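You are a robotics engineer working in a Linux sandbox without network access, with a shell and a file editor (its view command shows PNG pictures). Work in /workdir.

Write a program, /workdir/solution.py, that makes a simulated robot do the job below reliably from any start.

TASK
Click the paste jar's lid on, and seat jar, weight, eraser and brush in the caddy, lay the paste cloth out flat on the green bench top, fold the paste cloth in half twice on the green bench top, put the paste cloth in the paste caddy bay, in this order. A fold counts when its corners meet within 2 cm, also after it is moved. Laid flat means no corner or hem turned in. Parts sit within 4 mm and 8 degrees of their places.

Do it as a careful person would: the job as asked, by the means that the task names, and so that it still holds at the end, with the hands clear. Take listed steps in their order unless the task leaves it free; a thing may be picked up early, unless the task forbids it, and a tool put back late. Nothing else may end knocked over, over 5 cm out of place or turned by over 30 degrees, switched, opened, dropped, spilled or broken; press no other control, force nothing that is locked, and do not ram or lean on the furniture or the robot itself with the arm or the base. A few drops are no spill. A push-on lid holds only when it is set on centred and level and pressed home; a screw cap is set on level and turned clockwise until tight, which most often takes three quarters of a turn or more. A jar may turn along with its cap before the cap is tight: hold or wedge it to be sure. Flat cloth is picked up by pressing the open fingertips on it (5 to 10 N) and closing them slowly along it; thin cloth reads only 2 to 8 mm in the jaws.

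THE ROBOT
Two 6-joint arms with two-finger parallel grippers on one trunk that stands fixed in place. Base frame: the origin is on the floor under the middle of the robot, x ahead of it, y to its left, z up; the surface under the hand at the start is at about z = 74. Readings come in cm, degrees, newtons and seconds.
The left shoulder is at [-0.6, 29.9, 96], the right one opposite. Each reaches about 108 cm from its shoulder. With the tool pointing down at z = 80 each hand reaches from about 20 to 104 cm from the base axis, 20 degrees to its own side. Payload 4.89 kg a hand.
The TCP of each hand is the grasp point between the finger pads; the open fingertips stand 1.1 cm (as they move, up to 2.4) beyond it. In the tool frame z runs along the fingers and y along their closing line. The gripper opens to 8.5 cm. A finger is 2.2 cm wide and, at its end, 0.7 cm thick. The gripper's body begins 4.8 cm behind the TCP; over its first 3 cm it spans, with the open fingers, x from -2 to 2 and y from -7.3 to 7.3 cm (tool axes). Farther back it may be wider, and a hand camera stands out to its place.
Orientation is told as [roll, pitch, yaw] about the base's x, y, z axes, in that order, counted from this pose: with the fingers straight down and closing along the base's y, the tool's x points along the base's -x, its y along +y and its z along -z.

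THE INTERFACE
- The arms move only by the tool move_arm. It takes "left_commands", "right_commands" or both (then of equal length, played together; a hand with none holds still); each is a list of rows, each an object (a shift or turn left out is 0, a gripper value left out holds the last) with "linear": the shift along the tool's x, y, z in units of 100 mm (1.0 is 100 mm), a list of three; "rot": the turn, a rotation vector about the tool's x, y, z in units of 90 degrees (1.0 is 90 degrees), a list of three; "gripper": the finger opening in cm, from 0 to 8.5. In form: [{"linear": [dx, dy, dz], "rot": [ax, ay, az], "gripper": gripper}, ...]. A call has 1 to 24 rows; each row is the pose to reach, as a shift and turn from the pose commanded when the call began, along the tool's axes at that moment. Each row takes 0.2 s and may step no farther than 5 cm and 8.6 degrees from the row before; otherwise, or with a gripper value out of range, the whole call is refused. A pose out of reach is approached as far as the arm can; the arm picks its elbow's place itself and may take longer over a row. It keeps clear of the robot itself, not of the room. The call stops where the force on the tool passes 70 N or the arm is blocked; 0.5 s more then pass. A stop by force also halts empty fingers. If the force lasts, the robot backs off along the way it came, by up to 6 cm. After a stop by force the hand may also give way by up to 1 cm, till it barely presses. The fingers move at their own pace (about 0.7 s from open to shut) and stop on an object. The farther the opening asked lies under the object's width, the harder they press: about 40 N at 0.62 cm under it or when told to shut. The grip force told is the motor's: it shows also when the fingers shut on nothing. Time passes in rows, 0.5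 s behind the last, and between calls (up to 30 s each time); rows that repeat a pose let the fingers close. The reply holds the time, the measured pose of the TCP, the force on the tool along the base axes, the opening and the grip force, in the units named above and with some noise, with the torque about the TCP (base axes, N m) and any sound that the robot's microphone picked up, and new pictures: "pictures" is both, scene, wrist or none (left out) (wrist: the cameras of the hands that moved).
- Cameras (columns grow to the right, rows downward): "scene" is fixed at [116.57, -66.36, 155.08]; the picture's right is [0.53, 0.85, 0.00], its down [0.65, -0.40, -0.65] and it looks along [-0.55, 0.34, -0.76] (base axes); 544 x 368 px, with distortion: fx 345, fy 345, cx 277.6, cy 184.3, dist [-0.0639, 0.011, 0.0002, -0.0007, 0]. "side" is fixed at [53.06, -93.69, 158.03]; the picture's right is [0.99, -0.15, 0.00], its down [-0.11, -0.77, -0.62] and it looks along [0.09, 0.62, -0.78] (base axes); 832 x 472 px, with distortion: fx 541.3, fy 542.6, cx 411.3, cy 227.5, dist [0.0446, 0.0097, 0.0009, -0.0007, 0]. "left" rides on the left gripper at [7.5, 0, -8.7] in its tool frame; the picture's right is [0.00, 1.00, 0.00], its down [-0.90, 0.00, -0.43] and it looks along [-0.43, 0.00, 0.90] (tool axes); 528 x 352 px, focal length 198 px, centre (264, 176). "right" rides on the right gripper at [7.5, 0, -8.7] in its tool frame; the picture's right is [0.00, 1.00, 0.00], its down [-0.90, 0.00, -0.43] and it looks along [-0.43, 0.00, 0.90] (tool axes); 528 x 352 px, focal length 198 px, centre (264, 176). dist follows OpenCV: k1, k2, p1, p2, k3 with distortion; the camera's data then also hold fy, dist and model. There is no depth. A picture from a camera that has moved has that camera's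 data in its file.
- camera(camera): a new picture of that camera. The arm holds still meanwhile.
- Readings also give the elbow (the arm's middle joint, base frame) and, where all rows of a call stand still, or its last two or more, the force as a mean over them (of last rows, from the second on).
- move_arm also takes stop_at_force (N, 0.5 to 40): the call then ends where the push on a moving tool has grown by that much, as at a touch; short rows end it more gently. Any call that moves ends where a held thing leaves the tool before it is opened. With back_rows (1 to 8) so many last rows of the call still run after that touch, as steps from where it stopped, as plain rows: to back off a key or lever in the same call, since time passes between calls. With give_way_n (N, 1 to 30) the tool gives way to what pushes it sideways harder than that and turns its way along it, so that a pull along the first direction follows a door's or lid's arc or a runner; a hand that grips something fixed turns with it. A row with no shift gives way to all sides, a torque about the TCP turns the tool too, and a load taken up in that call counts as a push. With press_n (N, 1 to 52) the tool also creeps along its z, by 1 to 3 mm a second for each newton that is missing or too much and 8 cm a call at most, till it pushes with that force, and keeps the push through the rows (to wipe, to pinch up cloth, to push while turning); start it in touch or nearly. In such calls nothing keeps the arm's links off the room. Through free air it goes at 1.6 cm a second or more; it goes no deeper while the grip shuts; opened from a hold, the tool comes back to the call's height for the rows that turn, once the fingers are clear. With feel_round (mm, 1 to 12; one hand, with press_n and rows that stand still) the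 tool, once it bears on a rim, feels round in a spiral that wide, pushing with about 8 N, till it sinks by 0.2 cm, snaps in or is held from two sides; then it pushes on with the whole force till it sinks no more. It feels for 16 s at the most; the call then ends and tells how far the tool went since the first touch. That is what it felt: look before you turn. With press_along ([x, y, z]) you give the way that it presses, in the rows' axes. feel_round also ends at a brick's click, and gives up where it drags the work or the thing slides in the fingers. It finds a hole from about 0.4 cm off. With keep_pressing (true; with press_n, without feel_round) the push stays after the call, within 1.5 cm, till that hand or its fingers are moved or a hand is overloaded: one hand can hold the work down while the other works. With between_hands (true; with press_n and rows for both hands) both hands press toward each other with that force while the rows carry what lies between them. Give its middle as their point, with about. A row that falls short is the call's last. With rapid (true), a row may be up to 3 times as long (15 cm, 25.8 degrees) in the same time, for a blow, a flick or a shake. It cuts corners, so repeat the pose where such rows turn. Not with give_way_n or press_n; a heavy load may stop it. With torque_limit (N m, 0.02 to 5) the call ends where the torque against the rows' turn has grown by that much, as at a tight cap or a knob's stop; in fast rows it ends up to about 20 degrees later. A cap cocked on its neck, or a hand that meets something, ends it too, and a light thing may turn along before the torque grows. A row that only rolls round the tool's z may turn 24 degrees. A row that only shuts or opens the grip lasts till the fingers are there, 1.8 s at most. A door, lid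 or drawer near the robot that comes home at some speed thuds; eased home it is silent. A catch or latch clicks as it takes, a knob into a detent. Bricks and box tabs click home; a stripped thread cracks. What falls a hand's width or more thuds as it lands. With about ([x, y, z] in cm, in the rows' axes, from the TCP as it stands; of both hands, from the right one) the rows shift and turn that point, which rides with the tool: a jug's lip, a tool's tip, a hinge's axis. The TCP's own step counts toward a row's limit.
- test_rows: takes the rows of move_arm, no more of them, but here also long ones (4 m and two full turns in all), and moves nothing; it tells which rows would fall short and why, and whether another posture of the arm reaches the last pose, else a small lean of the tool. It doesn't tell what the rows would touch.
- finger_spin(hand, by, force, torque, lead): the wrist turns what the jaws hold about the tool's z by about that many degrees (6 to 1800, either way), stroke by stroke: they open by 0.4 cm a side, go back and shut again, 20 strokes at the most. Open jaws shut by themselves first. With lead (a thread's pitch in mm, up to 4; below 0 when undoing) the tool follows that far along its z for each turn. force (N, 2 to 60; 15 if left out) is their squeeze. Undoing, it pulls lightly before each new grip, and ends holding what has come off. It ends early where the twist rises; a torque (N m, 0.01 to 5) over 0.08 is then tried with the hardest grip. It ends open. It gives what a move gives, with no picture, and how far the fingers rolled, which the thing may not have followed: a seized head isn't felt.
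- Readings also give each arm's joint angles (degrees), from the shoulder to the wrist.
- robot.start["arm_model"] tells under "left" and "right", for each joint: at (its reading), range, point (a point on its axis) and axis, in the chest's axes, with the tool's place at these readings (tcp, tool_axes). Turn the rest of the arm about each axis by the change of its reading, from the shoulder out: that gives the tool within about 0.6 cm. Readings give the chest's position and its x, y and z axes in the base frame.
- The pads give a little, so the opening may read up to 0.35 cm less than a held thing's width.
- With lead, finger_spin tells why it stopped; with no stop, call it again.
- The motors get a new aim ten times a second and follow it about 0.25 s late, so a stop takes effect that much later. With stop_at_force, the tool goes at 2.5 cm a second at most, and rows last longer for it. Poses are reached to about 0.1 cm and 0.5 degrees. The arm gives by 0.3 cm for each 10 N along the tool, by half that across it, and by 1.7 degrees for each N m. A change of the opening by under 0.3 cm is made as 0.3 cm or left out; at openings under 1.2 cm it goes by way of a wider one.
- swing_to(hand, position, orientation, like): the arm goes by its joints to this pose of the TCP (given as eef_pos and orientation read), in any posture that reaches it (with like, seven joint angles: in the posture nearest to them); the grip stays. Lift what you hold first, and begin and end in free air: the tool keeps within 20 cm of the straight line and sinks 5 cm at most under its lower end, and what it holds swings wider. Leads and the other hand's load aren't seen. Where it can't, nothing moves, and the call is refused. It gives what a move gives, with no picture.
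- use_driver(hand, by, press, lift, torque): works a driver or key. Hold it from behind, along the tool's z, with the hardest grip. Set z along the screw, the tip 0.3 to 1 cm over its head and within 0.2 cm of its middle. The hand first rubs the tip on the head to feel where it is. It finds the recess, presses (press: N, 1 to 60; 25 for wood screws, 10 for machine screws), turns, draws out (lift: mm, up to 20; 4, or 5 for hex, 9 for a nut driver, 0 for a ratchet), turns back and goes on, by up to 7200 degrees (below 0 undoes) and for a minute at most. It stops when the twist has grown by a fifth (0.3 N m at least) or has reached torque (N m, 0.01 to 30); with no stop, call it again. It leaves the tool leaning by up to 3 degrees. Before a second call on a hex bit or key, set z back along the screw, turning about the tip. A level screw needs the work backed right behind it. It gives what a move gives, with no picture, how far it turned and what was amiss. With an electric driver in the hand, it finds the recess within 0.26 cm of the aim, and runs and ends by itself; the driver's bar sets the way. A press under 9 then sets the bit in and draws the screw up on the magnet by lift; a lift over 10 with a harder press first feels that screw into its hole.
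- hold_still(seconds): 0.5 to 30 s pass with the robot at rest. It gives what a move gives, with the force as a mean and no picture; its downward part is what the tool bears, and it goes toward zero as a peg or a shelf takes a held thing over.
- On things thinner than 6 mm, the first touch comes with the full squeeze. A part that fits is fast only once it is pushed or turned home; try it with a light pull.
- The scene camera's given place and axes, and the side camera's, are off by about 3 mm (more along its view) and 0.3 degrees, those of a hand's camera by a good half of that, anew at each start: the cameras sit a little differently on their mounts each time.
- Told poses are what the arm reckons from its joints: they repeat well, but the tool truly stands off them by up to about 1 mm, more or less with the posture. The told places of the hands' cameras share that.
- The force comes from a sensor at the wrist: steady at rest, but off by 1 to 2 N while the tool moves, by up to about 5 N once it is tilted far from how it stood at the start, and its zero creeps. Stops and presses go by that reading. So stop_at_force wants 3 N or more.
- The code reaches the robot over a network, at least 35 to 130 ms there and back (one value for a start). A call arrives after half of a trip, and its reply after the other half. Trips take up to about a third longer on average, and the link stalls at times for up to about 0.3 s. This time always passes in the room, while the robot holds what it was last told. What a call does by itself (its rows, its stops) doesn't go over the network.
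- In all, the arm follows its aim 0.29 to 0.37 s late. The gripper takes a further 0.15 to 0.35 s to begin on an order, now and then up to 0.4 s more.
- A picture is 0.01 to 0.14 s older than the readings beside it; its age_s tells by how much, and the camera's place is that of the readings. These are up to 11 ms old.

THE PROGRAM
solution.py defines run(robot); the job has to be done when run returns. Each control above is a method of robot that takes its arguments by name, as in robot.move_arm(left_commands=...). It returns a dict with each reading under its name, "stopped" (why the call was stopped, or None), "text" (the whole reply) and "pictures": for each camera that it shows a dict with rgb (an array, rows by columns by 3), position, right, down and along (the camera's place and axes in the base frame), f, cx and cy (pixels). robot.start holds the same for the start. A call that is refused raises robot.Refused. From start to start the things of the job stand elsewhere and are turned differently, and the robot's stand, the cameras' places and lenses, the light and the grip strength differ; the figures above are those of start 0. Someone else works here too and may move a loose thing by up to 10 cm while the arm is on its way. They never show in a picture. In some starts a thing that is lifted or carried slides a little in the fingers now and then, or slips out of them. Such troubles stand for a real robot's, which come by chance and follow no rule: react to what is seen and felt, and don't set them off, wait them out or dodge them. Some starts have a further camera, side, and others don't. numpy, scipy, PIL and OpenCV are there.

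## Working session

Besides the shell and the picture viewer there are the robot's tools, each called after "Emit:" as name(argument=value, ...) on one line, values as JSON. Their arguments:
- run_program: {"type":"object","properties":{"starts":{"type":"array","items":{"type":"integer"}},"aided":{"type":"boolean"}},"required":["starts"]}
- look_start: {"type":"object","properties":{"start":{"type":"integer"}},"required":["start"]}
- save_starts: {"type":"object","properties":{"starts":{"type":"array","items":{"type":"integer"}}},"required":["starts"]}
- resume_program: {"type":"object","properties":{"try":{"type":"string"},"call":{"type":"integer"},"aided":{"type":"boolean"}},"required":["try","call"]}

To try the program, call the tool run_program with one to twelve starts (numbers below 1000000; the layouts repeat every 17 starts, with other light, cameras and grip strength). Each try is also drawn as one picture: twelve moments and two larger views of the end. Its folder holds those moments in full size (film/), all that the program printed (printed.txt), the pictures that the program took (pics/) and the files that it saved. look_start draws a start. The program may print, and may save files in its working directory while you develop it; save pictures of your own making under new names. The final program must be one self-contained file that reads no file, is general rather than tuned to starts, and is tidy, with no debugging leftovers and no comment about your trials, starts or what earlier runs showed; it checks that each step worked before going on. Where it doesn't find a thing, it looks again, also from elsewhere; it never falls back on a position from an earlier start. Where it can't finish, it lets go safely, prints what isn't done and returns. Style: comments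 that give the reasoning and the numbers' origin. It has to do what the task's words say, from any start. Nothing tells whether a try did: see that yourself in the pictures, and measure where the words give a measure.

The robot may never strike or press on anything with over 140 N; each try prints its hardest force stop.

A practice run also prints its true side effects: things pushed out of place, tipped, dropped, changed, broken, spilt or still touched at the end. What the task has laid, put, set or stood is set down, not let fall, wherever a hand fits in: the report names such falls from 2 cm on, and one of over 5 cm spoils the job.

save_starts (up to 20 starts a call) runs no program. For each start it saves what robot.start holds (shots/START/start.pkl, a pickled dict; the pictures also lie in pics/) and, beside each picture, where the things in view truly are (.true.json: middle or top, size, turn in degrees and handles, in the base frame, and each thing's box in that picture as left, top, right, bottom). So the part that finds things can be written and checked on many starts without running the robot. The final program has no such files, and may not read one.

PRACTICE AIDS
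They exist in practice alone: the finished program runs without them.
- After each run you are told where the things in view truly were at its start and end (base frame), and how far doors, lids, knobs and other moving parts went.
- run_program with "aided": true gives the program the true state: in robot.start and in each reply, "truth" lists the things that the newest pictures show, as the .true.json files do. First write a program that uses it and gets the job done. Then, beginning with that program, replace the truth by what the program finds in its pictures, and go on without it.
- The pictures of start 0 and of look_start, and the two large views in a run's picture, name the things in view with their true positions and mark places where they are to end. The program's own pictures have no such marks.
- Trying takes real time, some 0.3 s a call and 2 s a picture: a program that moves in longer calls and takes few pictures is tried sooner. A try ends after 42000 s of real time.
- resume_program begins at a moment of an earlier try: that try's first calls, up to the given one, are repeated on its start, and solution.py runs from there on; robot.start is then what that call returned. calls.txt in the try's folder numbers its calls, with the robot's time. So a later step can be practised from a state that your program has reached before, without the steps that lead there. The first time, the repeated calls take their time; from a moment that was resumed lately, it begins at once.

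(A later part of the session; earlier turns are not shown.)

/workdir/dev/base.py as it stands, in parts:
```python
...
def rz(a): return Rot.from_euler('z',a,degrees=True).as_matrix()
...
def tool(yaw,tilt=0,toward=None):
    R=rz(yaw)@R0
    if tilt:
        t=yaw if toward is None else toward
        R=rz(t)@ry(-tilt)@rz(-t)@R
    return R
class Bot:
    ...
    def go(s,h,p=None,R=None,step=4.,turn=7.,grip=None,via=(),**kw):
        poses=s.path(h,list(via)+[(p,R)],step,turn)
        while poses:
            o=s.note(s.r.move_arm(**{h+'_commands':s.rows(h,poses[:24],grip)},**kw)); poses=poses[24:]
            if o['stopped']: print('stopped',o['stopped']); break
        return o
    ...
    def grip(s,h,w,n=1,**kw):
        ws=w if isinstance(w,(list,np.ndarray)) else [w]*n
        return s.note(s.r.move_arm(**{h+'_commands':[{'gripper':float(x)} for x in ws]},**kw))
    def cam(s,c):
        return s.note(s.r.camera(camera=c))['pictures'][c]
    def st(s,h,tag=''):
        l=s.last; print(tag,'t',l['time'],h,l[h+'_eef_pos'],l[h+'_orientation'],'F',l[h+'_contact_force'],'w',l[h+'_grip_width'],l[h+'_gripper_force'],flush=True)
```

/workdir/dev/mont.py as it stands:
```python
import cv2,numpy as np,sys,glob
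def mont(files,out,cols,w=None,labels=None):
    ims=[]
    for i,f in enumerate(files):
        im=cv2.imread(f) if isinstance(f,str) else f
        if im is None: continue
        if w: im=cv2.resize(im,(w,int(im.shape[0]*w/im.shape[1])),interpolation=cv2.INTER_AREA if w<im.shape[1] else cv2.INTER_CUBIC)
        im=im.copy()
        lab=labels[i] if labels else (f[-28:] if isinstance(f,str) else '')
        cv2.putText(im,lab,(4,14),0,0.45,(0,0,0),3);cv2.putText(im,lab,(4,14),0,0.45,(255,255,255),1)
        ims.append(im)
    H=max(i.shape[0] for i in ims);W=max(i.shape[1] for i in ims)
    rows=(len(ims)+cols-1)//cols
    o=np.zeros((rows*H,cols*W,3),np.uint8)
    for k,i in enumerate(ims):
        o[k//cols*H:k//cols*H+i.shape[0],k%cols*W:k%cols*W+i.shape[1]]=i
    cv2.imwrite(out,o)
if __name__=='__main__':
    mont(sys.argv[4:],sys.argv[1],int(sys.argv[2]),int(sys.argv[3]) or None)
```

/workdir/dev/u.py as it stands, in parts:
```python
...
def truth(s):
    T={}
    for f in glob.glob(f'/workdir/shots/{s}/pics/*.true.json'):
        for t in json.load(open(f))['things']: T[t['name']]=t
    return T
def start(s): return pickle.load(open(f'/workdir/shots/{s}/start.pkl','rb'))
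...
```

```bash
cd /workdir; ls -R runs/002_start0 | head -70; cat runs/002_start0/calls.txt | cut -c1-200; grep -v "^left\|^chest" runs/002_start0/printed.txt | head -50
```

```text
runs/002_start0:
calls.txt
film
film.png
pics
printed.txt
solution.py

runs/002_start0/film:
00_0s.png
01_6s.png
02_6s.png
03_13s.png
04_26s.png
05_26s.png
06_27s.png
07_27s.png
08_32s.png
09_35s.png
10_35s.png
11_35s.png

runs/002_start0/pics:
000_left.json
000_left.png
000_right.json
000_right.png
000_scene.json
000_scene.png
000_side.json
000_side.png
002_right.json
002_right.png
004_right.json
004_right.png
007_right.json
007_right.png
009_right.json
009_right.png
012_right.json
012_right.png
014_right.json
014_right.png
016_right.json
016_right.png
019_right.json
019_right.png
021_right.json
021_right.png
022_scene.json
022_scene.png
024_right.json
024_right.png
025_scene.json
025_scene.png
027_right.json
027_right.png
028_scene.json
028_scene.png
029_side.json
029_side.png
1 2.7 s move_arm
2 2.8 s camera
3 3.9 s move_arm
4 4.0 s camera
5 6.5 s move_arm
6 6.5 s camera
7 9.1 s move_arm
8 9.1 s camera
9 13.4 s move_arm
10 13.5 s camera
11 15.0 s move_arm
12 15.1 s camera
13 17.4 s move_arm
14 17.4 s camera
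15 25.6 s move_arm
16 25.6 s camera
17 26.8 s move_arm
18 26.8 s camera
19 26.9 s camera
20 31.8 s move_arm
21 31.8 s camera
22 31.9 s camera
23 34.6 s move_arm
24 34.7 s camera
25 34.7 s camera
26 34.8 s camera
 t 2.7 right [75.78, -45.78, 91.95] [-0.3, 0.4, -45.1] F [-0.2, 0.5, -0.1] w 8.51 0.0
 t 3.9 right [78.66, -48.79, 86.03] [0.3, -0.2, -45.0] F [0.1, 0.9, 0.0] w 8.51 0.1
 t 6.5 right [81.41, -45.85, 86.03] [-0.1, -0.2, 15.0] F [-0.1, 0.2, 0.3] w 8.51 0.1
 t 9.1 right [72.93, -48.72, 86.01] [-0.1, 0.4, 75.0] F [0.4, 0.8, 0.0] w 8.51 0.0
 t 13.4 right [63.8, -63.58, 91.99] [0.4, 0.1, -44.8] F [0.3, 0.6, -0.3] w 8.51 0.1
time: 13.4
right_eef_pos: [63.8, -63.58, 91.99]
right_orientation: [0.4, 0.1, -44.8]
right_contact_force: [0.3, 0.6, -0.3]
right_torque: [-0.09, 0.04, -0.02]
right_grip_width: 8.51
right_gripper_force: 0.1
right_joint angles: [-33.2, 22.1, 0.0, 97.2, 119.3, 89.6, 11.6]
right_elbow: [19.81, -50.18, 135.41]
right joints allow a turn about the tool's z of: [160.0, -180.0]
dict_keys(['stopped', 'text', 'time', 'left_eef_pos', 'left_orientation', 'left_contact_force', 'left_torque', 'left_grip_width', 'left_gripper_force', 'left_joint angles', 'left_elbow', 'right_eef_pos', 'right_orientation', 'right_contact_force', 'right_torque', 'right_grip_width', 'right_gripper_force', 'right_joint angles', 'right_elbow', "right joints allow a turn about the tool's z of", 'chest position', 'chest axes', 'truth', 'pictures'])
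stopped stopped in row 5 (right hand): the force on the tool changed by as much as was asked; the commanded pose now lies on the row's line, as far along as the tool got
touch t 17.4 right [56.05, -66.78, 76.91] [-0.3, 0.4, -25.4] F [-0.4, 0.5, 2.0] w 3.04 0.3
time: 17.4
right_eef_pos: [56.05, -66.78, 76.91]
right_orientation: [-0.3, 0.4, -25.4]
right_contact_force: [-0.4, 0.5, 2.0]
right_torque: [-0.04, -0.06, 0.0]
right_grip_width: 3.04
right_gripper_force: 0.3
right_joint angles: [-40.1, 30.0, 0.0, 113.8, 143.5, 90.4, -14.7]
right_elbow: [22.69, -55.1, 132.8]
right joints allow a turn about the tool's z of: [190.0, -160.0]
stopped in row 5 (right hand): the force on the tool changed by as much as was asked; the commanded pose now lies on the row's line, as far along as the tool got
shut t 25.6 right [56.09, -66.7, 76.92] [-0.3, 0.0, -24.9] F [-0.6, 0.5, 6.8] w 0.0 5.0
time: 25.6
right_eef_pos: [56.09, -66.7, 76.92]
right_orientation: [-0.3, 0.0, -24.9]
right_contact_force: [-0.6, 0.5, 6.8]
right_mean force: [-0.19, 0.62, 5.95]
right_torque: [-0.05, 0.01, -0.01]
right_grip_width: 0.0
right_gripper_force: 5.0
right_joint angles: [-40.0, 30.0, 0.0, 114.1, 144.1, 90.3, -15.1]
right_elbow: [22.69, -55.1, 132.8]
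right joints allow a turn about the tool's z of: [190.0, -160.0]
stopped stopped in row 3 (right hand): the held thing left the tool; the commanded pose is now the measured one
 t 26.8 right [56.02, -66.75, 81.09] [-0.3, 0.1, -24.9] F [0.3, 0.4, -0.2] w 0.0 5.3
{'name': 'paste cloth', 'centre': [65.4, -66.1, 75.9], 'corners': [[53.7, -68.3, 74.5], [66.0, -74.9, 75.9], [76.9, -70.0, 75.4], [63.9, -55.3, 74.5]], 'top_z': 79.0, 'own_corners': [[65.4, -55.9, 74.5], [53.7, -68.3, 74.5], [59.4, -71.7, 76.3], [73.5, -69.6, 74.1]], 'lies_open': 0.41}
 t 31.8 right [56.0, -66.75, 122.03] [-0.3, 0.1, -24.9] F [0.0, 0.6, -0.4] w 0.0 5.3
{'name': 'paste cloth', 'centre': [65.4, -66.1, 75.9], 'corners': [[53.7, -68.3, 74.5], [66.0, -74.9, 75.9], [76.9, -70.0, 75.4], [63.9, -55.3, 74.5]], 'top_z': 79.0, 'own_corners': [[65.4, -55.9, 74.5], [53.7, -68.3, 74.5], [59.4, -71.7, 76.3], [73.5, -69.6, 74.1]], 'lies_open': 0.41}
 t 34.6 right [37.59, -65.65, 121.97] [-0.3, 0.0, -24.9] F [-0.1, 0.6, -0.2] w 0.0 5.4
{'name': 'paste cloth', 'centre': [65.4, -66.1, 75.9], 'corners': [[53.7, -68.3, 74.5], [66.0, -74.9, 75.9], [76.9, -70.0, 75.4], [63.9, -55.3, 74.5]], 'top_z': 79.0, 'own_corners': [[65.4, -55.9, 74.5], [53.7, -68.3, 74.5], [59.4, -71.7, 76.3], [73.5, -69.6, 74.1]], 'lies_open': 0.41}
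152.9590003490448
```

```bash
cd /workdir; P=runs/002_start0/pics; python3 dev/mont.py dev/m1.png 2 800 $P/{002,004,007,009}_right.png;  python3 dev/mont.py dev/m2.png 3 0 $P/{012,014,016,019,021}_right.png $P/022_scene.png
```

```text
(no output)
```

View /workdir/dev/m1.png

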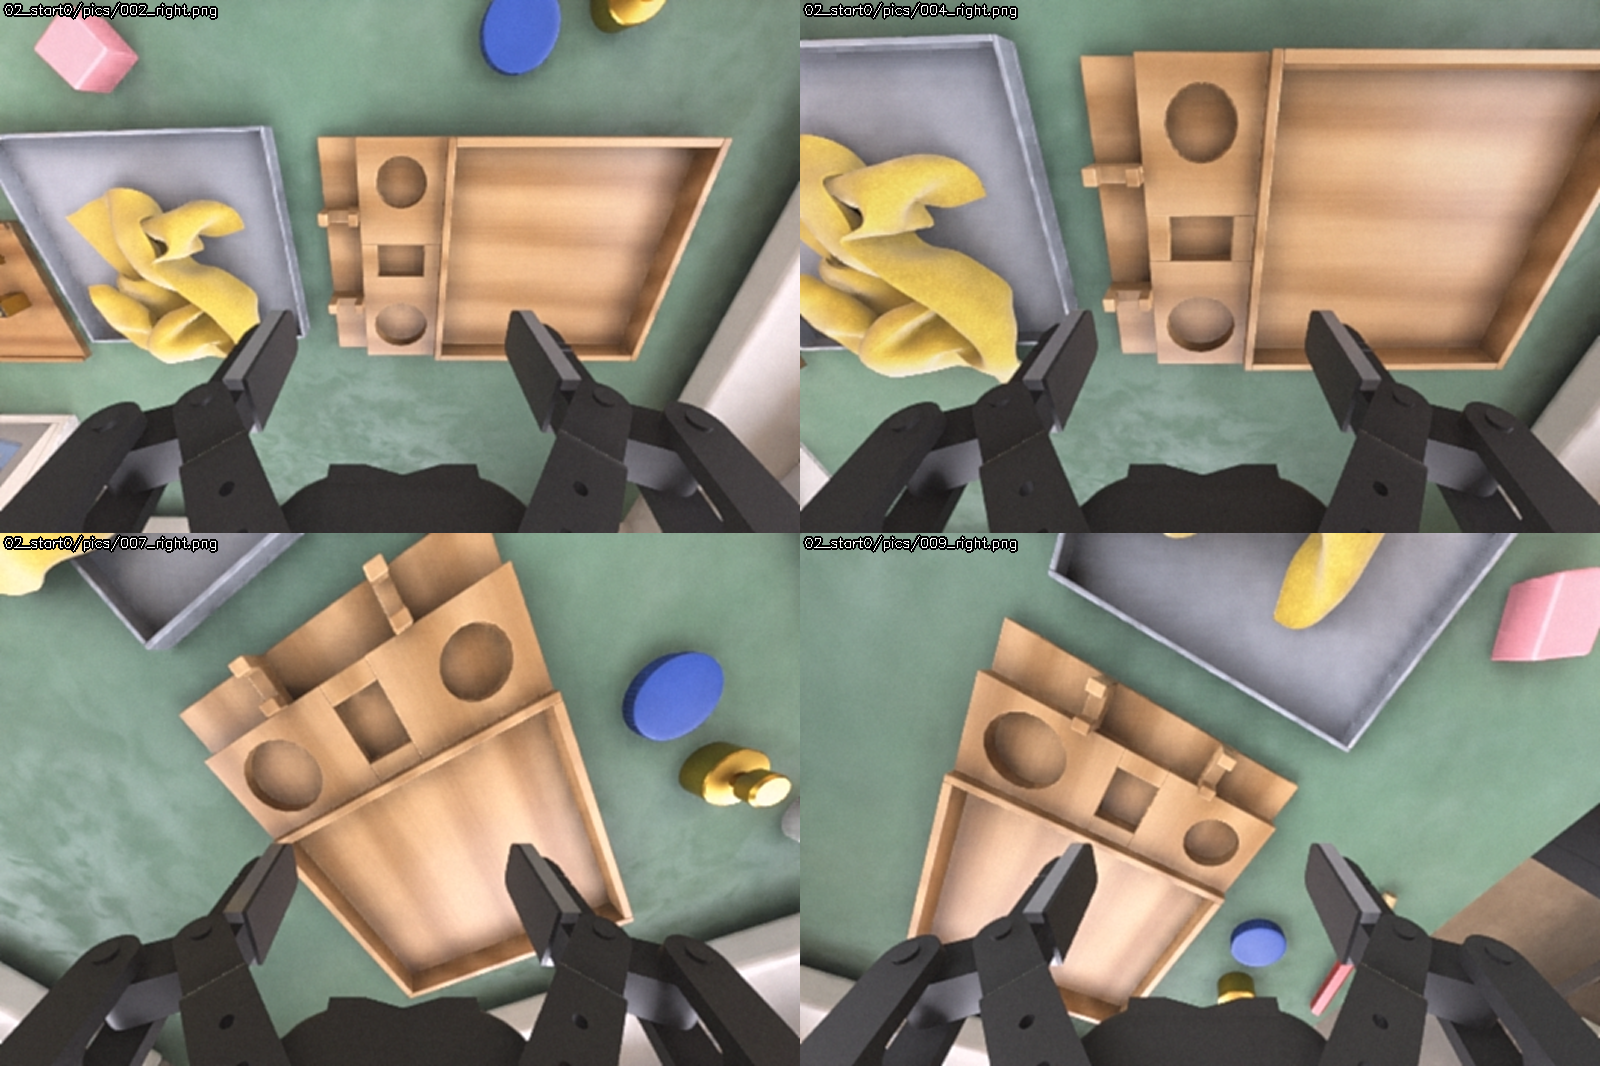

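View /workdir/dev/m2.png

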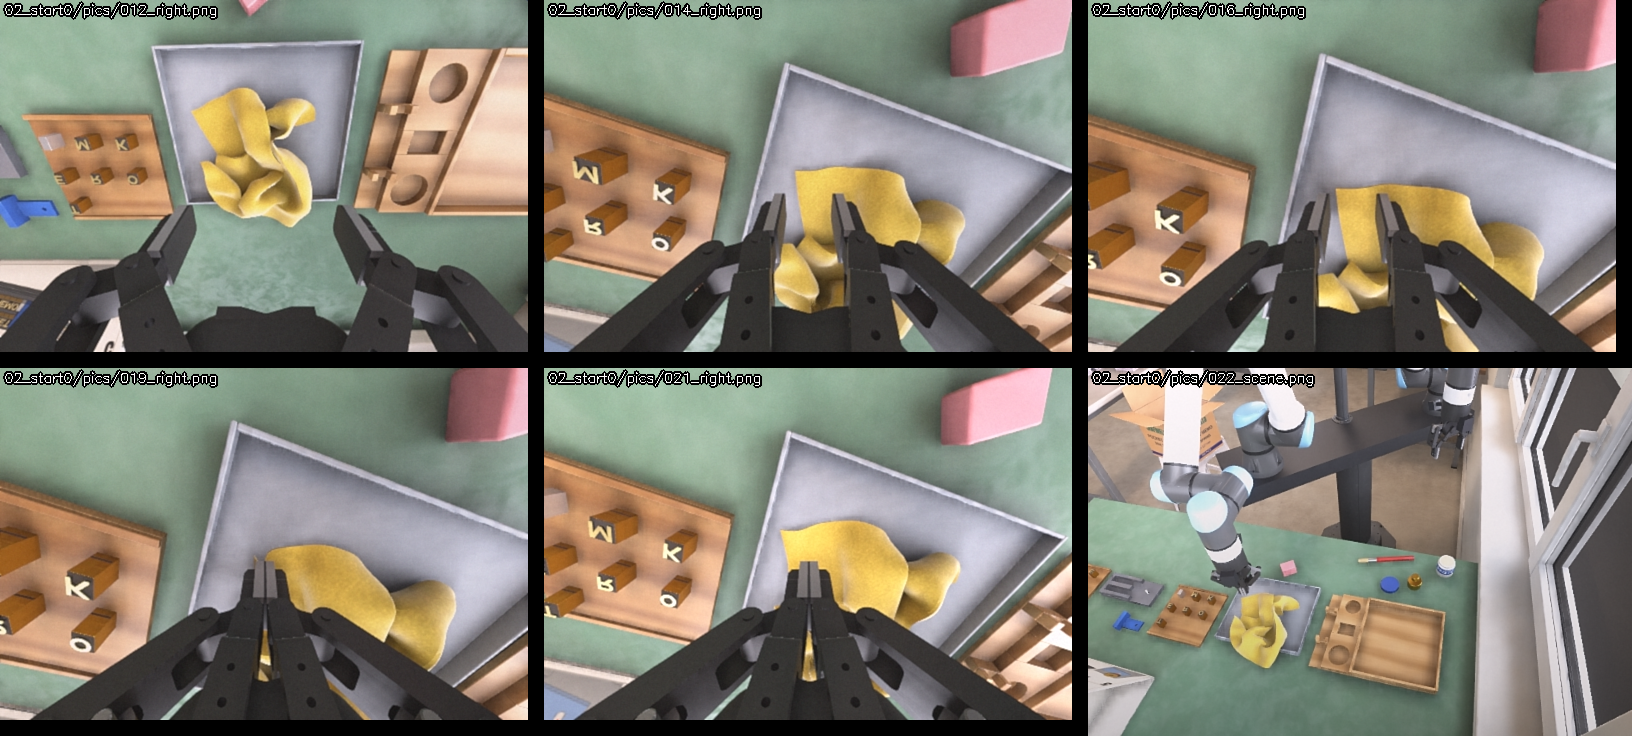

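```bash
cd /workdir; cat > dev/e1.py <<'E'
def run(robot):
    b=Bot(robot); T=b.truth
    t0=time.time()
    bay=T['paste caddy bay']; a=bay['yaw']+90; o=np.array(bay['top'][:2]+[0]); B=lambda x,y,z:o+rz(a)@[x,y,z]
    h='right'
    k={39.25:0,41.33:1,49.34:2,50.53:3}[robot.start['right_eef_pos'][0]]
    c=np.array(T['paste cloth']['own_corners']); p=c[1]
    off,yaw,w=[([1.2,3,0],20,3.5),([2.0,2.6,0],65,3.),([2.0,2.6,0],-25,2.5),([1.2,3,0],20,3.5)][k]
    p=p+rz(a)@off
    b.go(h,[p[0],p[1],81],tool(a+yaw),grip=w)
    r=b.go(h,[p[0],p[1],74],None,step=1,stop_at_force=5); b.st(h,'touch'); b.cam(h)
    if k<3: r=b.grip(h,list(np.linspace(w,0,8))+[0,0],press_n=8)
    else: r=b.grip(h,[0,0],press_n=8)
    b.st(h,'shut'); b.cam(h)
    b.go(h,[p[0],p[1],85],None,step=2); b.st(h); b.cam(h)
    if b.last[h+'_grip_width']>0.05:
        r=b.go(h,[p[0],p[1],122],None,step=2); b.st(h)
        b.go(h,B(-17,-55,122),None,step=2); b.st(h); b.cam(h); b.cam('scene'); b.cam('side'); print(T['paste cloth'])
    print(time.time()-t0)
E
cat dev/base.py dev/e1.py > solution.py
```

```text
(no output)
```

Emit:
run_program(starts=[0,4,8,12], aided=true)

```text
start 0: the program ran to its end; ended at 19 s after 12 calls; force stops 0; side effects: paste cloth is still touched; picture: runs/003_start0/film.png
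truly, at the start (base frame, cm): paste jar middle [76.4, -13.6, 76.4], turned 132.0 degrees; brass weight middle [75.6, -24.3, 76.1], turned -46.0 degrees; eraser middle [51.8, -52.8, 75.4], turned -99.0 degrees; paste brush middle [63.8, -26.1, 74.6], turned 152.0 degrees; jar lid middle [72.1, -30.5, 74.6], turned 140.0 degrees; paste cloth middle [65.7, -66.0, 75.9], its own corners [[66.5, -56.8, 74.5], [54.5, -67.3, 74.5], [59.5, -71.2, 76.0], [73.5, -69.7, 74.1]], 38% lying open; green bench top top [59.4, -79.2, 74.0], turned -135.0 degrees; paste caddy bay top [88.5, -38.8, 74.8], turned -135.0 degrees; second right window handle middle [89.4, -0.5, 117.7], turned to 0.0 degrees (shut 0.0, open 90.0); drip tray middle [62.7, -63.1, 74.9], turned -133.0 degrees; letter k block middle [51.3, -75.6, 76.0], turned -135.0 degrees
truly, at the end (base frame, cm): paste jar middle [76.4, -13.6, 76.4], turned 132.0 degrees; brass weight middle [75.6, -24.3, 76.1], turned -46.0 degrees; eraser middle [51.8, -52.8, 75.4], turned -99.0 degrees; paste brush middle [63.8, -26.1, 74.6], turned 152.0 degrees; jar lid middle [72.1, -30.5, 74.6], turned 140.0 degrees; paste cloth middle [38.8, -66.4, 105.7], its own corners [[32.1, -68.1, 99.6], [35.5, -65.7, 118.5], [34.7, -65.1, 102.0], [43.8, -67.9, 89.7]], 20% lying open; green bench top top [59.4, -79.2, 74.0], turned -135.0 degrees; paste caddy bay top [88.5, -38.8, 74.8], turned -135.0 degrees; second right window handle middle [89.4, -0.5, 117.7], turned to 0.0 degrees (shut 0.0, open 90.0)
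truly, parts that move: second right window handle turns from 0 (shut) to 90 (open) degrees: 0 at the start, 0 to 0 on the way, 0 at the end
stopped stopped in row 6 (right hand): the force on the tool changed by as much as was asked; the commanded pose now lies on the row's line, as far along as the tool got
touch t 5.4 right [57.5, -66.06, 76.87] [0.0, 0.2, -24.8] F [-0.1, 0.2, 1.8] w 3.53 0.1
shut t 10.2 right [57.51, -66.06, 76.94] [-0.2, -0.1, -24.8] F [0.5, 0.3, 7.3] w 0.2 39.5
 t 12.0 right [57.47, -66.03, 84.66] [-0.1, 0.0, -24.8] F [0.3, 0.5, -0.2] w 0.2 39.9
 t 16.6 right [57.38, -66.11, 121.96] [-0.1, 0.1, -24.8] F [-0.2, 0.8, -0.5] w 0.2 39.5
 t 19.3 right [37.62, -65.6, 121.94] [-0.1, 0.0, -24.8] F [0.2, 0.7, -0.3] w 0.2 40.3
{'name': 'paste cloth', 'centre': [38.8, -66.4, 105.7], 'corners': [[31.9, -68.2, 99.6], [40.5, -74.3, 98.7], [44.4, -66.9, 93.9], [39.0, -59.7, 96.3]], 'top_z': 120.7, 'own_corners': [[31.9, -68.2, 99.6], [35.5, -65.7, 118.5], [34.6, -65.1, 102.0], [43.6, -67.8, 89.7]], 'lies_open': 0.2}
162.82346749305725

start 4: the program ran to its end; ended at 15 s after 7 calls; force stops 0; side effects: none; picture: runs/003_start4/film.png
truly, at the start (base frame, cm): paste jar middle [83.3, -10.4, 76.4], turned -155.0 degrees; brass weight middle [56.5, -38.2, 76.1], turned 136.0 degrees; eraser middle [66.4, -36.8, 75.4], turned 37.0 degrees; paste brush middle [72.5, -20.8, 74.6], turned -45.0 degrees; jar lid middle [72.3, -29.7, 74.6], turned 164.0 degrees; paste cloth middle [73.1, -58.6, 75.9], its own corners [[73.3, -50.8, 74.5], [61.4, -59.7, 74.5], [67.0, -64.0, 76.9], [80.1, -61.7, 74.1]], 38% lying open; green bench top top [66.5, -72.1, 74.0], turned -135.0 degrees; paste caddy bay top [95.5, -31.7, 74.8], turned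 -135.0 degrees; letter m block middle [54.9, -71.9, 76.0], turned -135.0 degrees; letter k block middle [58.3, -68.5, 76.0], turned -135.0 degrees; type spacer middle [51.5, -75.3, 75.8], turned -135.0 degrees; letter r block middle [58.3, -75.3, 76.0], turned -135.0 degrees; letter o block middle [61.7, -71.9, 76.0], turned -135.0 degrees; letter e block middle [54.9, -78.7, 76.0], turned -135.0 degrees; type board middle [58.3, -75.3, 74.6], turned -135.0 degrees; drip tray middle [70.2, -55.1, 74.9], turned -131.0 degrees
truly, at the end (base frame, cm): paste jar middle [83.3, -10.4, 76.4], turned -155.0 degrees; brass weight middle [56.5, -38.2, 76.1], turned 136.0 degrees; eraser middle [66.4, -36.8, 75.4], turned 37.0 degrees; paste brush middle [72.5, -20.8, 74.6], turned -45.0 degrees; jar lid middle [72.3, -29.7, 74.6], turned 164.0 degrees; paste cloth middle [73.0, -58.6, 75.9], its own corners [[73.1, -50.3, 74.5], [61.4, -60.8, 74.5], [67.1, -64.3, 77.0], [80.1, -61.7, 74.1]], 38% lying open; green bench top top [66.5, -72.1, 74.0], turned -135.0 degrees; paste caddy bay top [95.5, -31.7, 74.8], turned -135.0 degrees; drip tray middle [70.2, -55.1, 74.9], turned -131.0 degrees; letter k block middle [58.3, -68.5, 76.0], turned -135.0 degrees; letter o block middle [61.7, -71.9, 76.0], turned -135.0 degrees; letter m block middle [54.9, -71.9, 76.0], turned -135.0 degrees; letter r block middle [58.3, -75.3, 76.0], turned -135.0 degrees; type board middle [58.3, -75.3, 74.6], turned -135.0 degrees; type spacer middle [51.5, -75.3, 75.8], turned -135.0 degrees; letter e block middle [54.9, -78.7, 76.0], turned -135.0 degrees
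stopped stopped in row 6 (right hand): the force on the tool changed by as much as was asked; the commanded pose now lies on the row's line, as far along as the tool got
touch t 5.1 right [64.67, -59.34, 76.94] [0.0, -0.1, 20.0] F [-0.6, -0.7, 2.4] w 3.01 0.1
shut t 12.8 right [64.7, -59.29, 76.96] [-0.1, -0.3, 20.0] F [-0.6, -0.4, 7.4] w 0.0 4.5
 t 14.6 right [64.67, -59.23, 84.67] [-0.1, -0.3, 20.0] F [-0.3, -1.2, -0.5] w 0.0 4.8
123.04630732536316

start 8: the program ran to its end; ended at 18 s after 12 calls; force stops 0; side effects: paste cloth is still touched; picture: runs/003_start8/film.png
truly, at the start (base frame, cm): paste jar middle [87.0, -18.0, 76.4], turned -37.0 degrees; brass weight middle [75.4, -17.1, 76.1], turned 174.0 degrees; eraser middle [59.2, -37.0, 75.4], turned -107.0 degrees; paste brush middle [63.8, -23.7, 74.6], turned 113.0 degrees; jar lid middle [71.7, -29.1, 74.6], turned 7.0 degrees; paste cloth middle [73.4, -58.8, 75.9], its own corners [[73.5, -50.9, 74.5], [61.7, -60.0, 74.5], [67.9, -64.5, 76.8], [80.7, -62.1, 74.5]], 39% lying open; green bench top top [66.5, -72.1, 74.0], turned -135.0 degrees; paste caddy bay top [95.5, -31.7, 74.8], turned -135.0 degrees; letter k block middle [58.3, -68.5, 76.0], turned -135.0 degrees; letter m block middle [54.9, -71.9, 76.0], turned -135.0 degrees; letter o block middle [61.7, -71.9, 76.0], turned -135.0 degrees; type spacer middle [51.5, -75.3, 75.8], turned -135.0 degrees; drip tray middle [70.9, -56.0, 74.9], turned -130.0 degrees; letter r block middle [58.3, -75.3, 76.0], turned -135.0 degrees; type board middle [58.3, -75.3, 74.6], turned -135.0 degrees; letter e block middle [54.9, -78.7, 76.0], turned -135.0 degrees
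truly, at the end (base frame, cm): paste jar middle [87.0, -18.0, 76.4], turned -37.0 degrees; brass weight middle [75.4, -17.1, 76.1], turned 174.0 degrees; eraser middle [59.2, -37.0, 75.4], turned -107.0 degrees; paste brush middle [63.8, -23.7, 74.6], turned 113.0 degrees; jar lid middle [71.7, -29.1, 74.6], turned 7.0 degrees; paste cloth middle [44.4, -58.8, 104.9], its own corners [[40.4, -57.7, 98.6], [42.7, -58.6, 118.3], [53.0, -62.4, 101.4], [42.0, -59.0, 88.5]], 17% lying open; green bench top top [66.5, -72.1, 74.0], turned -135.0 degrees; paste caddy bay top [95.5, -31.7, 74.8], turned -135.0 degrees; second right window handle middle [96.4, 6.6, 117.7], turned to 0.0 degrees (shut 0.0, open 90.0)
truly, parts that move: second right window handle turns from 0 (shut) to 90 (open) degrees: 0 at the start, 0 to 0 on the way, 0 at the end
stopped stopped in row 5 (right hand): the force on the tool changed by as much as was asked; the commanded pose now lies on the row's line, as far along as the tool got
touch t 5.5 right [64.97, -59.65, 76.95] [0.0, -0.1, -70.0] F [-0.5, -0.1, 1.9] w 2.49 0.2
shut t 8.6 right [64.97, -59.6, 76.94] [0.0, -0.2, -70.0] F [-1.7, -0.8, 7.1] w 0.21 21.3
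 t 10.3 right [64.89, -59.59, 84.69] [0.0, 0.0, -70.0] F [-0.2, -0.4, 0.1] w 0.21 21.4
 t 14.7 right [65.02, -59.56, 121.97] [0.0, 0.0, -70.0] F [-0.4, 0.5, -0.5] w 0.21 21.4
 t 17.6 right [44.56, -58.57, 121.95] [0.0, 0.0, -70.0] F [-0.1, 0.1, -0.1] w 0.21 20.8
{'name': 'paste cloth', 'centre': [44.3, -58.8, 104.9], 'corners': [[44.6, -67.4, 98.0], [52.8, -62.4, 101.3], [44.2, -49.7, 97.0], [40.4, -51.7, 98.3]], 'top_z': 120.5, 'own_corners': [[40.1, -57.7, 98.6], [42.7, -58.6, 118.3], [52.8, -62.4, 101.3], [41.8, -59.0, 88.5]], 'lies_open': 0.17}
143.67290043830872

start 12: the program ran to its end; ended at 16 s after 12 calls; force stops 0; side effects: paste cloth is still touched; picture: runs/003_start12/film.png
truly, at the start (base frame, cm): paste jar middle [51.1, -40.9, 76.4], turned -26.0 degrees; brass weight middle [60.2, -32.2, 76.1], turned 35.0 degrees; eraser middle [62.9, -41.2, 75.4], turned 179.0 degrees; paste brush middle [78.3, -19.6, 74.6], turned -8.0 degrees; jar lid middle [72.9, -31.5, 74.6], turned 154.0 degrees; paste cloth middle [65.8, -65.5, 75.9], its own corners [[66.1, -57.5, 74.5], [54.5, -67.2, 74.5], [59.7, -70.9, 76.0], [72.8, -68.0, 75.5]], 38% lying open; green bench top top [59.4, -79.2, 74.0], turned -135.0 degrees; paste caddy bay top [88.5, -38.8, 74.8], turned -135.0 degrees; drip tray middle [62.6, -63.9, 74.9], turned -133.0 degrees; second right window handle middle [89.4, -0.5, 117.7], turned to 0.0 degrees (shut 0.0, open 90.0); letter k block middle [51.3, -75.6, 76.0], turned -135.0 degrees; letter m block middle [47.9, -79.0, 76.0], turned -135.0 degrees; letter o block middle [54.7, -79.0, 76.0], turned -135.0 degrees; letter r block middle [51.3, -82.4, 76.0], turned -135.0 degrees; type spacer middle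 [44.5, -82.4, 75.8], turned -135.0 degrees; type board middle [51.3, -82.4, 74.6], turned -135.0 degrees
truly, at the end (base frame, cm): paste jar middle [51.1, -40.9, 76.4], turned -26.0 degrees; brass weight middle [60.2, -32.2, 76.1], turned 35.0 degrees; eraser middle [62.9, -41.2, 75.4], turned 179.0 degrees; paste brush middle [78.3, -19.6, 74.6], turned -8.0 degrees; jar lid middle [72.9, -31.5, 74.6], turned 154.0 degrees; paste cloth middle [38.4, -65.9, 105.6], its own corners [[27.6, -59.9, 100.6], [35.4, -65.7, 118.5], [35.1, -67.0, 101.2], [43.0, -66.2, 89.8]], 19% lying open; green bench top top [59.4, -79.2, 74.0], turned -135.0 degrees; paste caddy bay top [88.5, -38.8, 74.8], turned -135.0 degrees; second right window handle middle [89.4, -0.5, 117.7], turned to 0.0 degrees (shut 0.0, open 90.0)
truly, parts that move: second right window handle turns from 0 (shut) to 90 (open) degrees: 0 at the start, 0 to 0 on the way, 0 at the end
stopped stopped in row 6 (right hand): the force on the tool changed by as much as was asked; the commanded pose now lies on the row's line, as far along as the tool got
touch t 5.0 right [57.48, -65.99, 76.86] [-0.1, 0.1, -24.9] F [-0.1, 0.3, 3.0] w 3.56 0.1
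shut t 6.8 right [57.53, -65.98, 76.96] [-0.2, -0.1, -24.9] F [0.2, -0.1, 6.9] w 0.19 43.8
 t 8.5 right [57.44, -65.96, 84.72] [-0.1, 0.0, -24.9] F [0.5, 0.3, -0.2] w 0.19 43.4
 t 13.1 right [57.44, -65.88, 121.95] [-0.1, 0.1, -24.9] F [0.0, -0.5, -0.9] w 0.19 43.2
 t 15.8 right [37.57, -65.62, 121.9] [-0.1, 0.0, -24.9] F [-0.5, 0.3, -0.8] w 0.19 43.9
{'name': 'paste cloth', 'centre': [38.3, -65.9, 105.6], 'corners': [[27.7, -59.8, 100.6], [42.5, -73.2, 99.3], [45.4, -69.9, 95.4], [27.7, -59.8, 100.6]], 'top_z': 120.6, 'own_corners': [[27.7, -59.8, 100.6], [35.4, -65.7, 118.5], [34.9, -67.0, 101.3], [42.7, -66.1, 89.8]], 'lies_open': 0.19}
127.47163248062134
```

```bash
cd /workdir; ls runs
```

```text
002_start0
003_start0
003_start12
003_start4
003_start8
```

```bash
cd /workdir; ls runs/003_start0/pics/*.png | xargs -n1 basename | tr '\n' ' '; P=runs/003_start0/pics; Q=runs/003_start8/pics; python3 dev/mont.py dev/m1.png 3 550 $P/003_right.png $P/006_right.png $P/008_right.png $P/011_right.png $P/012_scene.png $P/013_side.png $Q/0{03,06,08,11}_right.png $Q/012_scene.png $Q/013_side.png 2>/dev/null
```

```text
000_left.png 000_right.png 000_scene.png 000_side.png 004_right.png 006_right.png 009_right.png 013_right.png 014_scene.png 015_side.png 
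```

View /workdir/dev/m1.png

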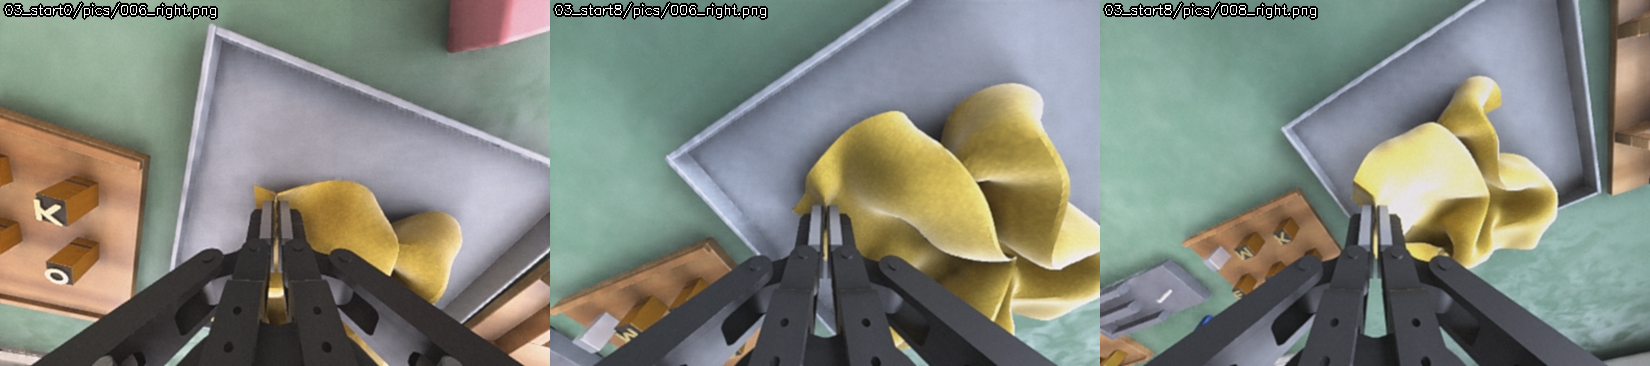

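```bash
cd /workdir; python3 dev/mont.py dev/m1.png 3 550 $(ls runs/003_start0/pics/*.png | tail -3) $(ls runs/003_start8/pics/*.png | tail -3) $(ls runs/003_start4/pics/*.png | tail -3)
```

```text
(no output)
```

View /workdir/dev/m1.png

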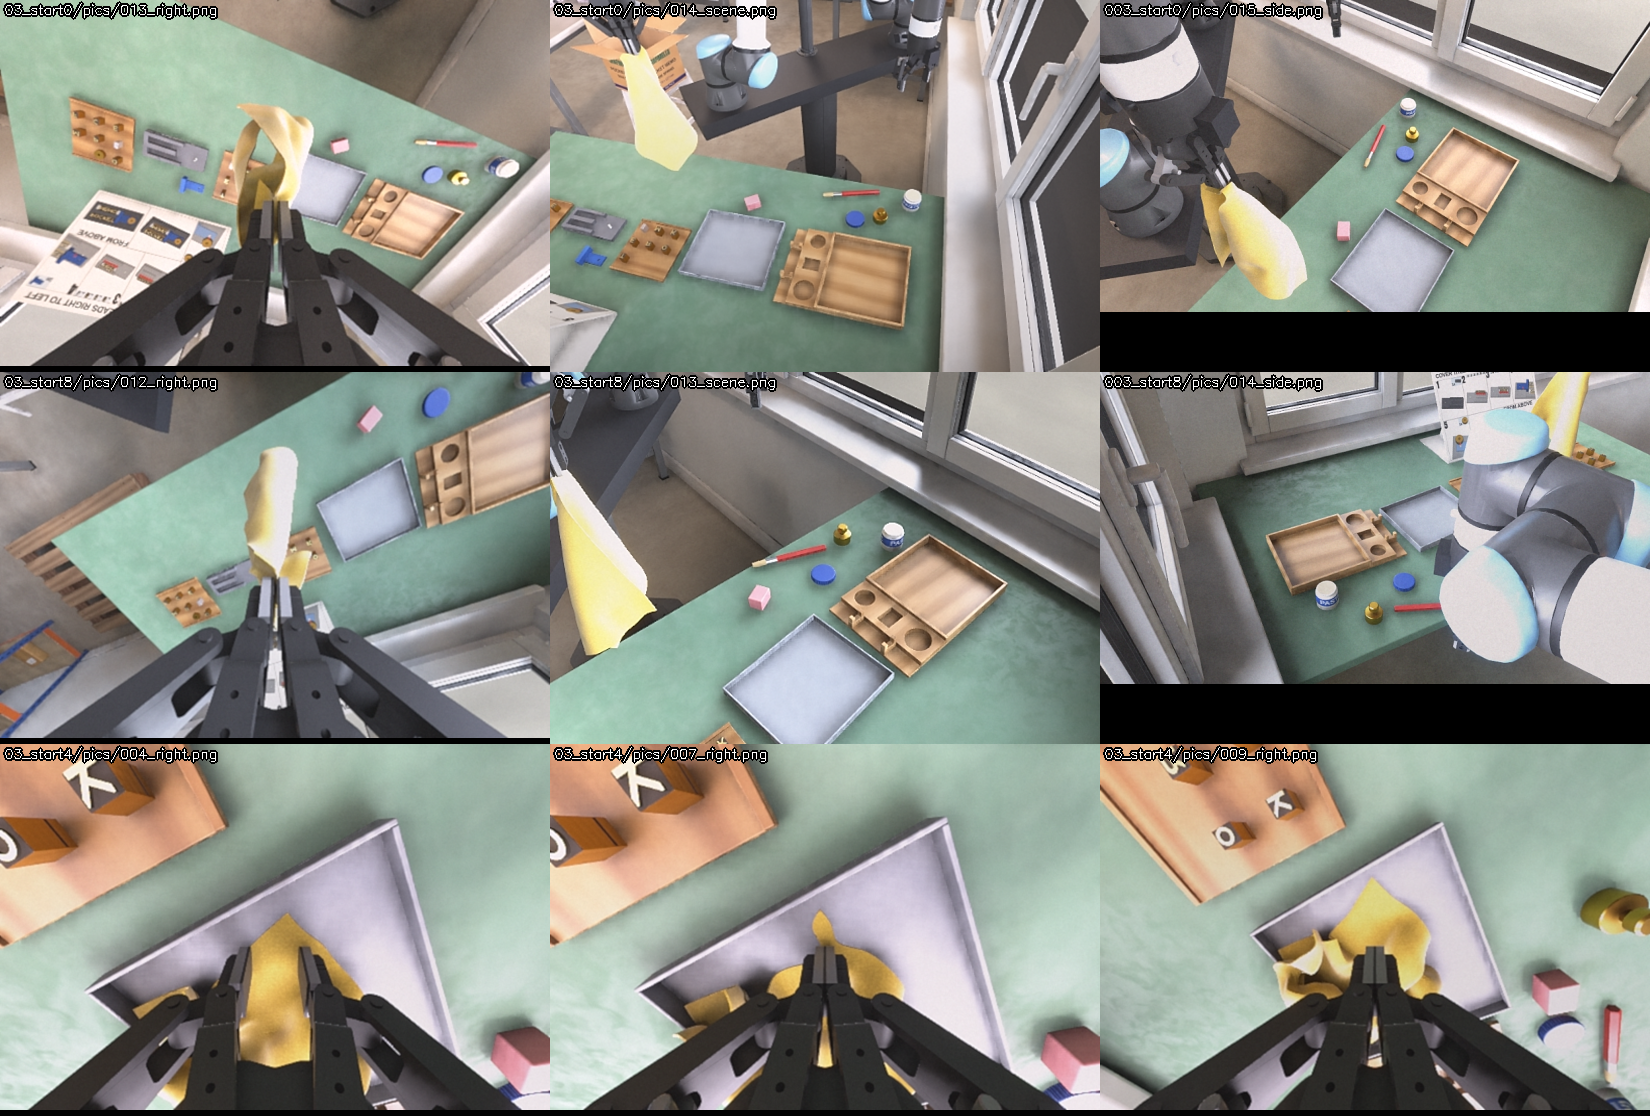

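```bash
cd /workdir; which gcc cc g++ clang tcc; cat > dev/base.py <<'E'
import numpy as np, cv2, time, pickle, os, re, json
from scipy.spatial.transform import Rotation as Rot
R0=np.diag([-1.,1.,-1.])
def rz(a): return Rot.from_euler('z',a,degrees=True).as_matrix()
def ry(a): return Rot.from_euler('y',a,degrees=True).as_matrix()
def rx(a): return Rot.from_euler('x',a,degrees=True).as_matrix()
def wrap(a): return (a+180)%360-180
def ang(v): return float(np.degrees(np.arctan2(v[1],v[0])))
def unit(a): return np.array([np.cos(np.radians(a)),np.sin(np.radians(a))])
def tool(yaw,tilt=0,toward=None):
    R=rz(yaw)@R0
    if tilt:
        t=yaw if toward is None else toward
        R=rz(t)@ry(-tilt)@rz(-t)@R
    return R
def split(R):
    z=R[:,2]; ax=np.cross([0,0,-1.],z); n=np.linalg.norm(ax)
    rv=ax/n*np.arctan2(n,-z[2]) if n>1e-9 else np.zeros(3)
    return ang(-(Rot.from_rotvec(-rv).as_matrix()@R)[:,0]),rv
def join(yaw,rv): return Rot.from_rotvec(rv).as_matrix()@rz(yaw)@R0
LOG=open('log.txt','w') if '__DEV__' not in globals() else None
def log(*a): print(*a,file=LOG,flush=True)
def project(p,X):
    d=np.asarray(X,float)-p['position']; z=d@p['along']; z=np.where(z>1e-3,z,1e-3); x=d@p['right']/z; y=d@p['down']/z
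    if 'dist' in p:
        k1,k2,p1,p2,k3=p['dist']; r=np.minimum(x*x+y*y,4); g=1+k1*r+k2*r*r+k3*r**3
        x,y=x*g+2*p1*x*y+p2*(r+2*x*x),y*g+p1*(r+2*y*y)+2*p2*x*y
    return np.stack([p['f']*x+p['cx'],p.get('fy',p['f'])*y+p['cy']],-1)
class Bot:
    """works in the bay frame"""
    def __init__(s,robot,frame=None):
        s.r=robot; s.last=robot.start; s.truth={}; s.note(robot.start); s.n=0
        if frame is None:
            bay=s.truth['paste caddy bay']; frame=(bay['top'][:2],bay['yaw']+90)
        s.o=np.array(list(frame[0])+[0.]); s.a=frame[1]; s.M=rz(s.a)
        s.base={'left':s.loc([6,42,96]),'right':s.loc([6,-42,96])}
    def loc(s,p): return (np.array(p,float)-s.o)@s.M
    def note(s,o):
        s.last={**s.last,**o}
        for t in o.get('truth') or []: s.truth[t['name']]=t
        return o
    def corners(s): return s.loc(s.truth['paste cloth']['own_corners'])
    def pose(s,h):
        return s.loc(s.last[h+'_eef_pos']),s.M.T@Rot.from_euler('xyz',s.last[h+'_orientation'],degrees=True).as_matrix()@R0
    def heading(s,h,p,R):
        w=np.array(p)-24.2*R[:,2]-s.base[h]; d=np.hypot(w[0],w[1])
        return ang(w)+np.degrees(np.arcsin(min(1,13.4/d)))*(1 if h=='left' else -1)
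    def stretch(s,h,p,R):
        psi=s.heading(h,p,R); r=np.r_[unit(psi),0]; w=np.array(p)-24.2*R[:,2]-s.base[h]
        z=np.array([R[:,2]@r,R[2,2]]); z/=np.linalg.norm(z)
        return np.linalg.norm(np.array([w@r,w[2]])-10*np.array([-z[1],z[0]]))
    def roll(s,h,p,R): return wrap(split(R)[0]-s.heading(h,p,R))
    def path(s,h,pts,step,turn):
        p0,Ra=s.pose(h); out=[]
        for p,R in pts:
            p=p0 if p is None else np.array(p,float); R=Ra if R is None else R
            (y0,t0),(y1,t1)=split(Ra),split(R)
            dy=s.roll(h,p,R)-s.roll(h,p0,Ra)+wrap(s.heading(h,p,R)-s.heading(h,p0,Ra))
            n=max(1,int(np.ceil(max(np.linalg.norm(p-p0)/step,np.hypot(dy,np.degrees(np.linalg.norm(t1-t0)))/turn))))
            out+=[(p0+(p-p0)*k/n,join(y0+dy*k/n,t0+(t1-t0)*k/n)) for k in range(1,n+1)]
            p0,Ra=p,R
        return out
    def rows(s,h,poses,grip=None):
        p0,Ra=s.pose(h); rows=[]
        for p,R in poses:
            row={'linear':(Ra.T@(p-p0)/10).tolist(),'rot':(Rot.from_matrix(Ra.T@R).as_rotvec()/(np.pi/2)).tolist()}
            if grip is not None: row['gripper']=grip
            rows.append(row)
        return rows
    def go(s,h,p=None,R=None,step=4.,turn=7.,grip=None,via=(),fast=False,**kw):
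        if fast: step,turn=10,20; kw['rapid']=True
        poses=s.path(h,list(via)+[(p,R)],step,turn)
        while poses:
            o=s.note(s.r.move_arm(**{h+'_commands':s.rows(h,poses[:24],grip)},**kw)); poses=poses[24:]
            if o['stopped']: log('stopped',o['stopped'][:70]); break
        return o
    def grip(s,h,w,n=1,**kw):
        ws=w if isinstance(w,(list,np.ndarray)) else [w]*n
        return s.note(s.r.move_arm(**{h+'_commands':[{'gripper':float(x)} for x in ws]},**kw))
    def cam(s,c,tag=''):
        p=dict(s.note(s.r.camera(camera=c))['pictures'][c]); p['position']=s.loc(p['position'])
        for k in('right','down','along'): p[k]=np.array(p[k])@s.M
        s.n+=1
        if tag:
            p['truth']=json.loads(json.dumps(s.truth)); p['frame']=(s.o,s.a)
            if 'paste cloth' in s.truth: p['corners']=s.corners(); p['open']=s.truth['paste cloth']['lies_open']
            pickle.dump(p,open('p%03d_%s.pkl'%(s.n,tag),'wb'))
        return p
    def st(s,h,tag=''):
        l=s.last; p,R=s.pose(h); log(tag,'t',l['time'],h,p.round(2),round(split(R)[0]),'F',l[h+'_contact_force'],'w',l[h+'_grip_width'],l[h+'_gripper_force'])
    def cl(s,tag=''):
        log(tag,'cloth',s.corners().round(1).tolist(),s.truth['paste cloth']['lies_open'],s.truth['paste cloth']['top_z'])
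    def pick_yaw(s,h,p,closing):
        psi=s.heading(h,p,R0); return psi+(closing-90-psi+90)%180-90
    def pinch(s,h,p,closing,w,force=8,yaw=None):
        yaw=s.pick_yaw(h,p,closing) if yaw is None else yaw; R=tool(yaw); q=s.pose(h)[0]
        s.go(h,[p[0],p[1],p[2]+3.6],R,grip=w,via=[([p[0],p[1],max(p[2]+8,min(q[2],86))],R)],fast=True)
        s.go(h,[p[0],p[1],74],R,step=1,stop_at_force=4)
        s.grip(h,[0,0],press_n=force); s.st(h,'pinch w%.1f cl%.0f'%(w,closing))
        return s.last[h+'_grip_width']>0.08
    def look(s,h,c,tag,z=102):
        psi=s.heading(h,[c[0],c[1],z],R0); q=s.pose(h)[0]; R=tool(psi); p=np.r_[np.array(c[:2])+2*unit(psi),z]
        s.go(h,p,R,via=[([q[0],q[1],max(q[2],84)],None)],grip=8.5,fast=True); s.cam(h,tag); s.cl(tag)
def startno():
    m=re.search(r'start(\d+)',os.getcwd()); return int(m.group(1)) if m else None
E
cat > dev/e1.py <<'E'
def run(robot):
    b=Bot(robot); t0=time.time(); h='right'; n=startno(); print(os.getcwd())
    k=n//17 if n is not None else int(robot.start['pictures']['scene']['f']*10)%12
    log('variant',k)
    c=b.corners(); p=c[1]+[2.0,2.6,0]
    for w in(2.5,3.5,4.5):
        if b.pinch(h,p,52,w,yaw=-38): break
        b.go(h,p+[0,0,7],grip=w)
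    b.go(h,[p[0],p[1],112],step=4)
    if k<4:
        # lay down along -y
        R=tool([-38,52,142,-128][k])
        b.go(h,[-17,-50,112],R); b.cam(h,'hang'); b.cl('hang')
        b.go(h,[-17,-92,77.5],via=[([-17,-50,106],None),([-17,-80,78],None)],step=2.5)
    elif k<8:
        # lower and drag low all the way
        R=tool([-38,52,142,-128][k-4])
        b.go(h,[-17,-50,112],R); b.cam(h,'hang'); b.cl('hang')
        b.go(h,[-17,-92,77.5],via=[([-17,-50,106],None),([-17,-56,80],None)],step=2.5)
    else:
        # over the front edge
        R=tool([-38,52,142,-128][k-8])
        b.go(h,[-17,-98,112],R); b.go(h,[-39,-104,112],R); b.cam(h,'hang'); b.cl('hang')
        b.go(h,[-6,-96,77.5],via=[([-39,-104,79],None),([-30,-102,78],None)],step=2.5)
    b.cam(h,'held')
    b.grip(h,3,2)
    c=b.corners(); b.look(h,c.mean(0),'laid')
    for it in range(3):
        c=b.corners(); m=c.mean(0); i=[0,2,3][it]
        # pull corner i to its place in the square spanned by the others
        j,l=((1,3) if i!=3 else (0,2)); mid=(c[j]+c[l])/2; d=(c[l]-c[j])[:2]; d/=np.linalg.norm(d); nrm=np.array([-d[1],d[0]])
        o=c[(i+2)%4][:2]
        if it==0: sg=np.sign((c[0]-c[2])[:2]@nrm)
        else: sg=np.sign((c[i]-c[(i+2)%4])[:2]@nrm)
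        tgt=mid[:2]+sg*nrm*15.5
        if np.linalg.norm(tgt-c[i][:2])<2.5 or c[i][0]<-30 or c[i][0]>-5: log('skip',i); continue
        u=mid[:2]-c[i][:2]; u/=np.linalg.norm(u)
        g=np.r_[c[i][:2]+u*1.5,max(74.2,min(c[i][2],76))]
        if b.pinch(h,g,ang(u),3.5):
            tgt[0]=np.clip(tgt[0],-32,-6)
            b.go(h,np.r_[tgt,77.5],via=[(np.r_[g[:2],79.5],None),(np.r_[tgt,79],None)],step=2.5)
        b.grip(h,3,2); b.look(h,b.corners().mean(0),'pull%d'%i)
    print(time.time()-t0)
E
cat dev/base.py dev/e1.py > solution.py
```

```text
which: no gcc in (/usr/local/sbin:/usr/local/bin:/usr/sbin:/usr/bin:/sbin:/bin)
which: no cc in (/usr/local/sbin:/usr/local/bin:/usr/sbin:/usr/bin:/sbin:/bin)
which: no g++ in (/usr/local/sbin:/usr/local/bin:/usr/sbin:/usr/bin:/sbin:/bin)
which: no clang in (/usr/local/sbin:/usr/local/bin:/usr/sbin:/usr/bin:/sbin:/bin)
which: no tcc in (/usr/local/sbin:/usr/local/bin:/usr/sbin:/usr/bin:/sbin:/bin)
```

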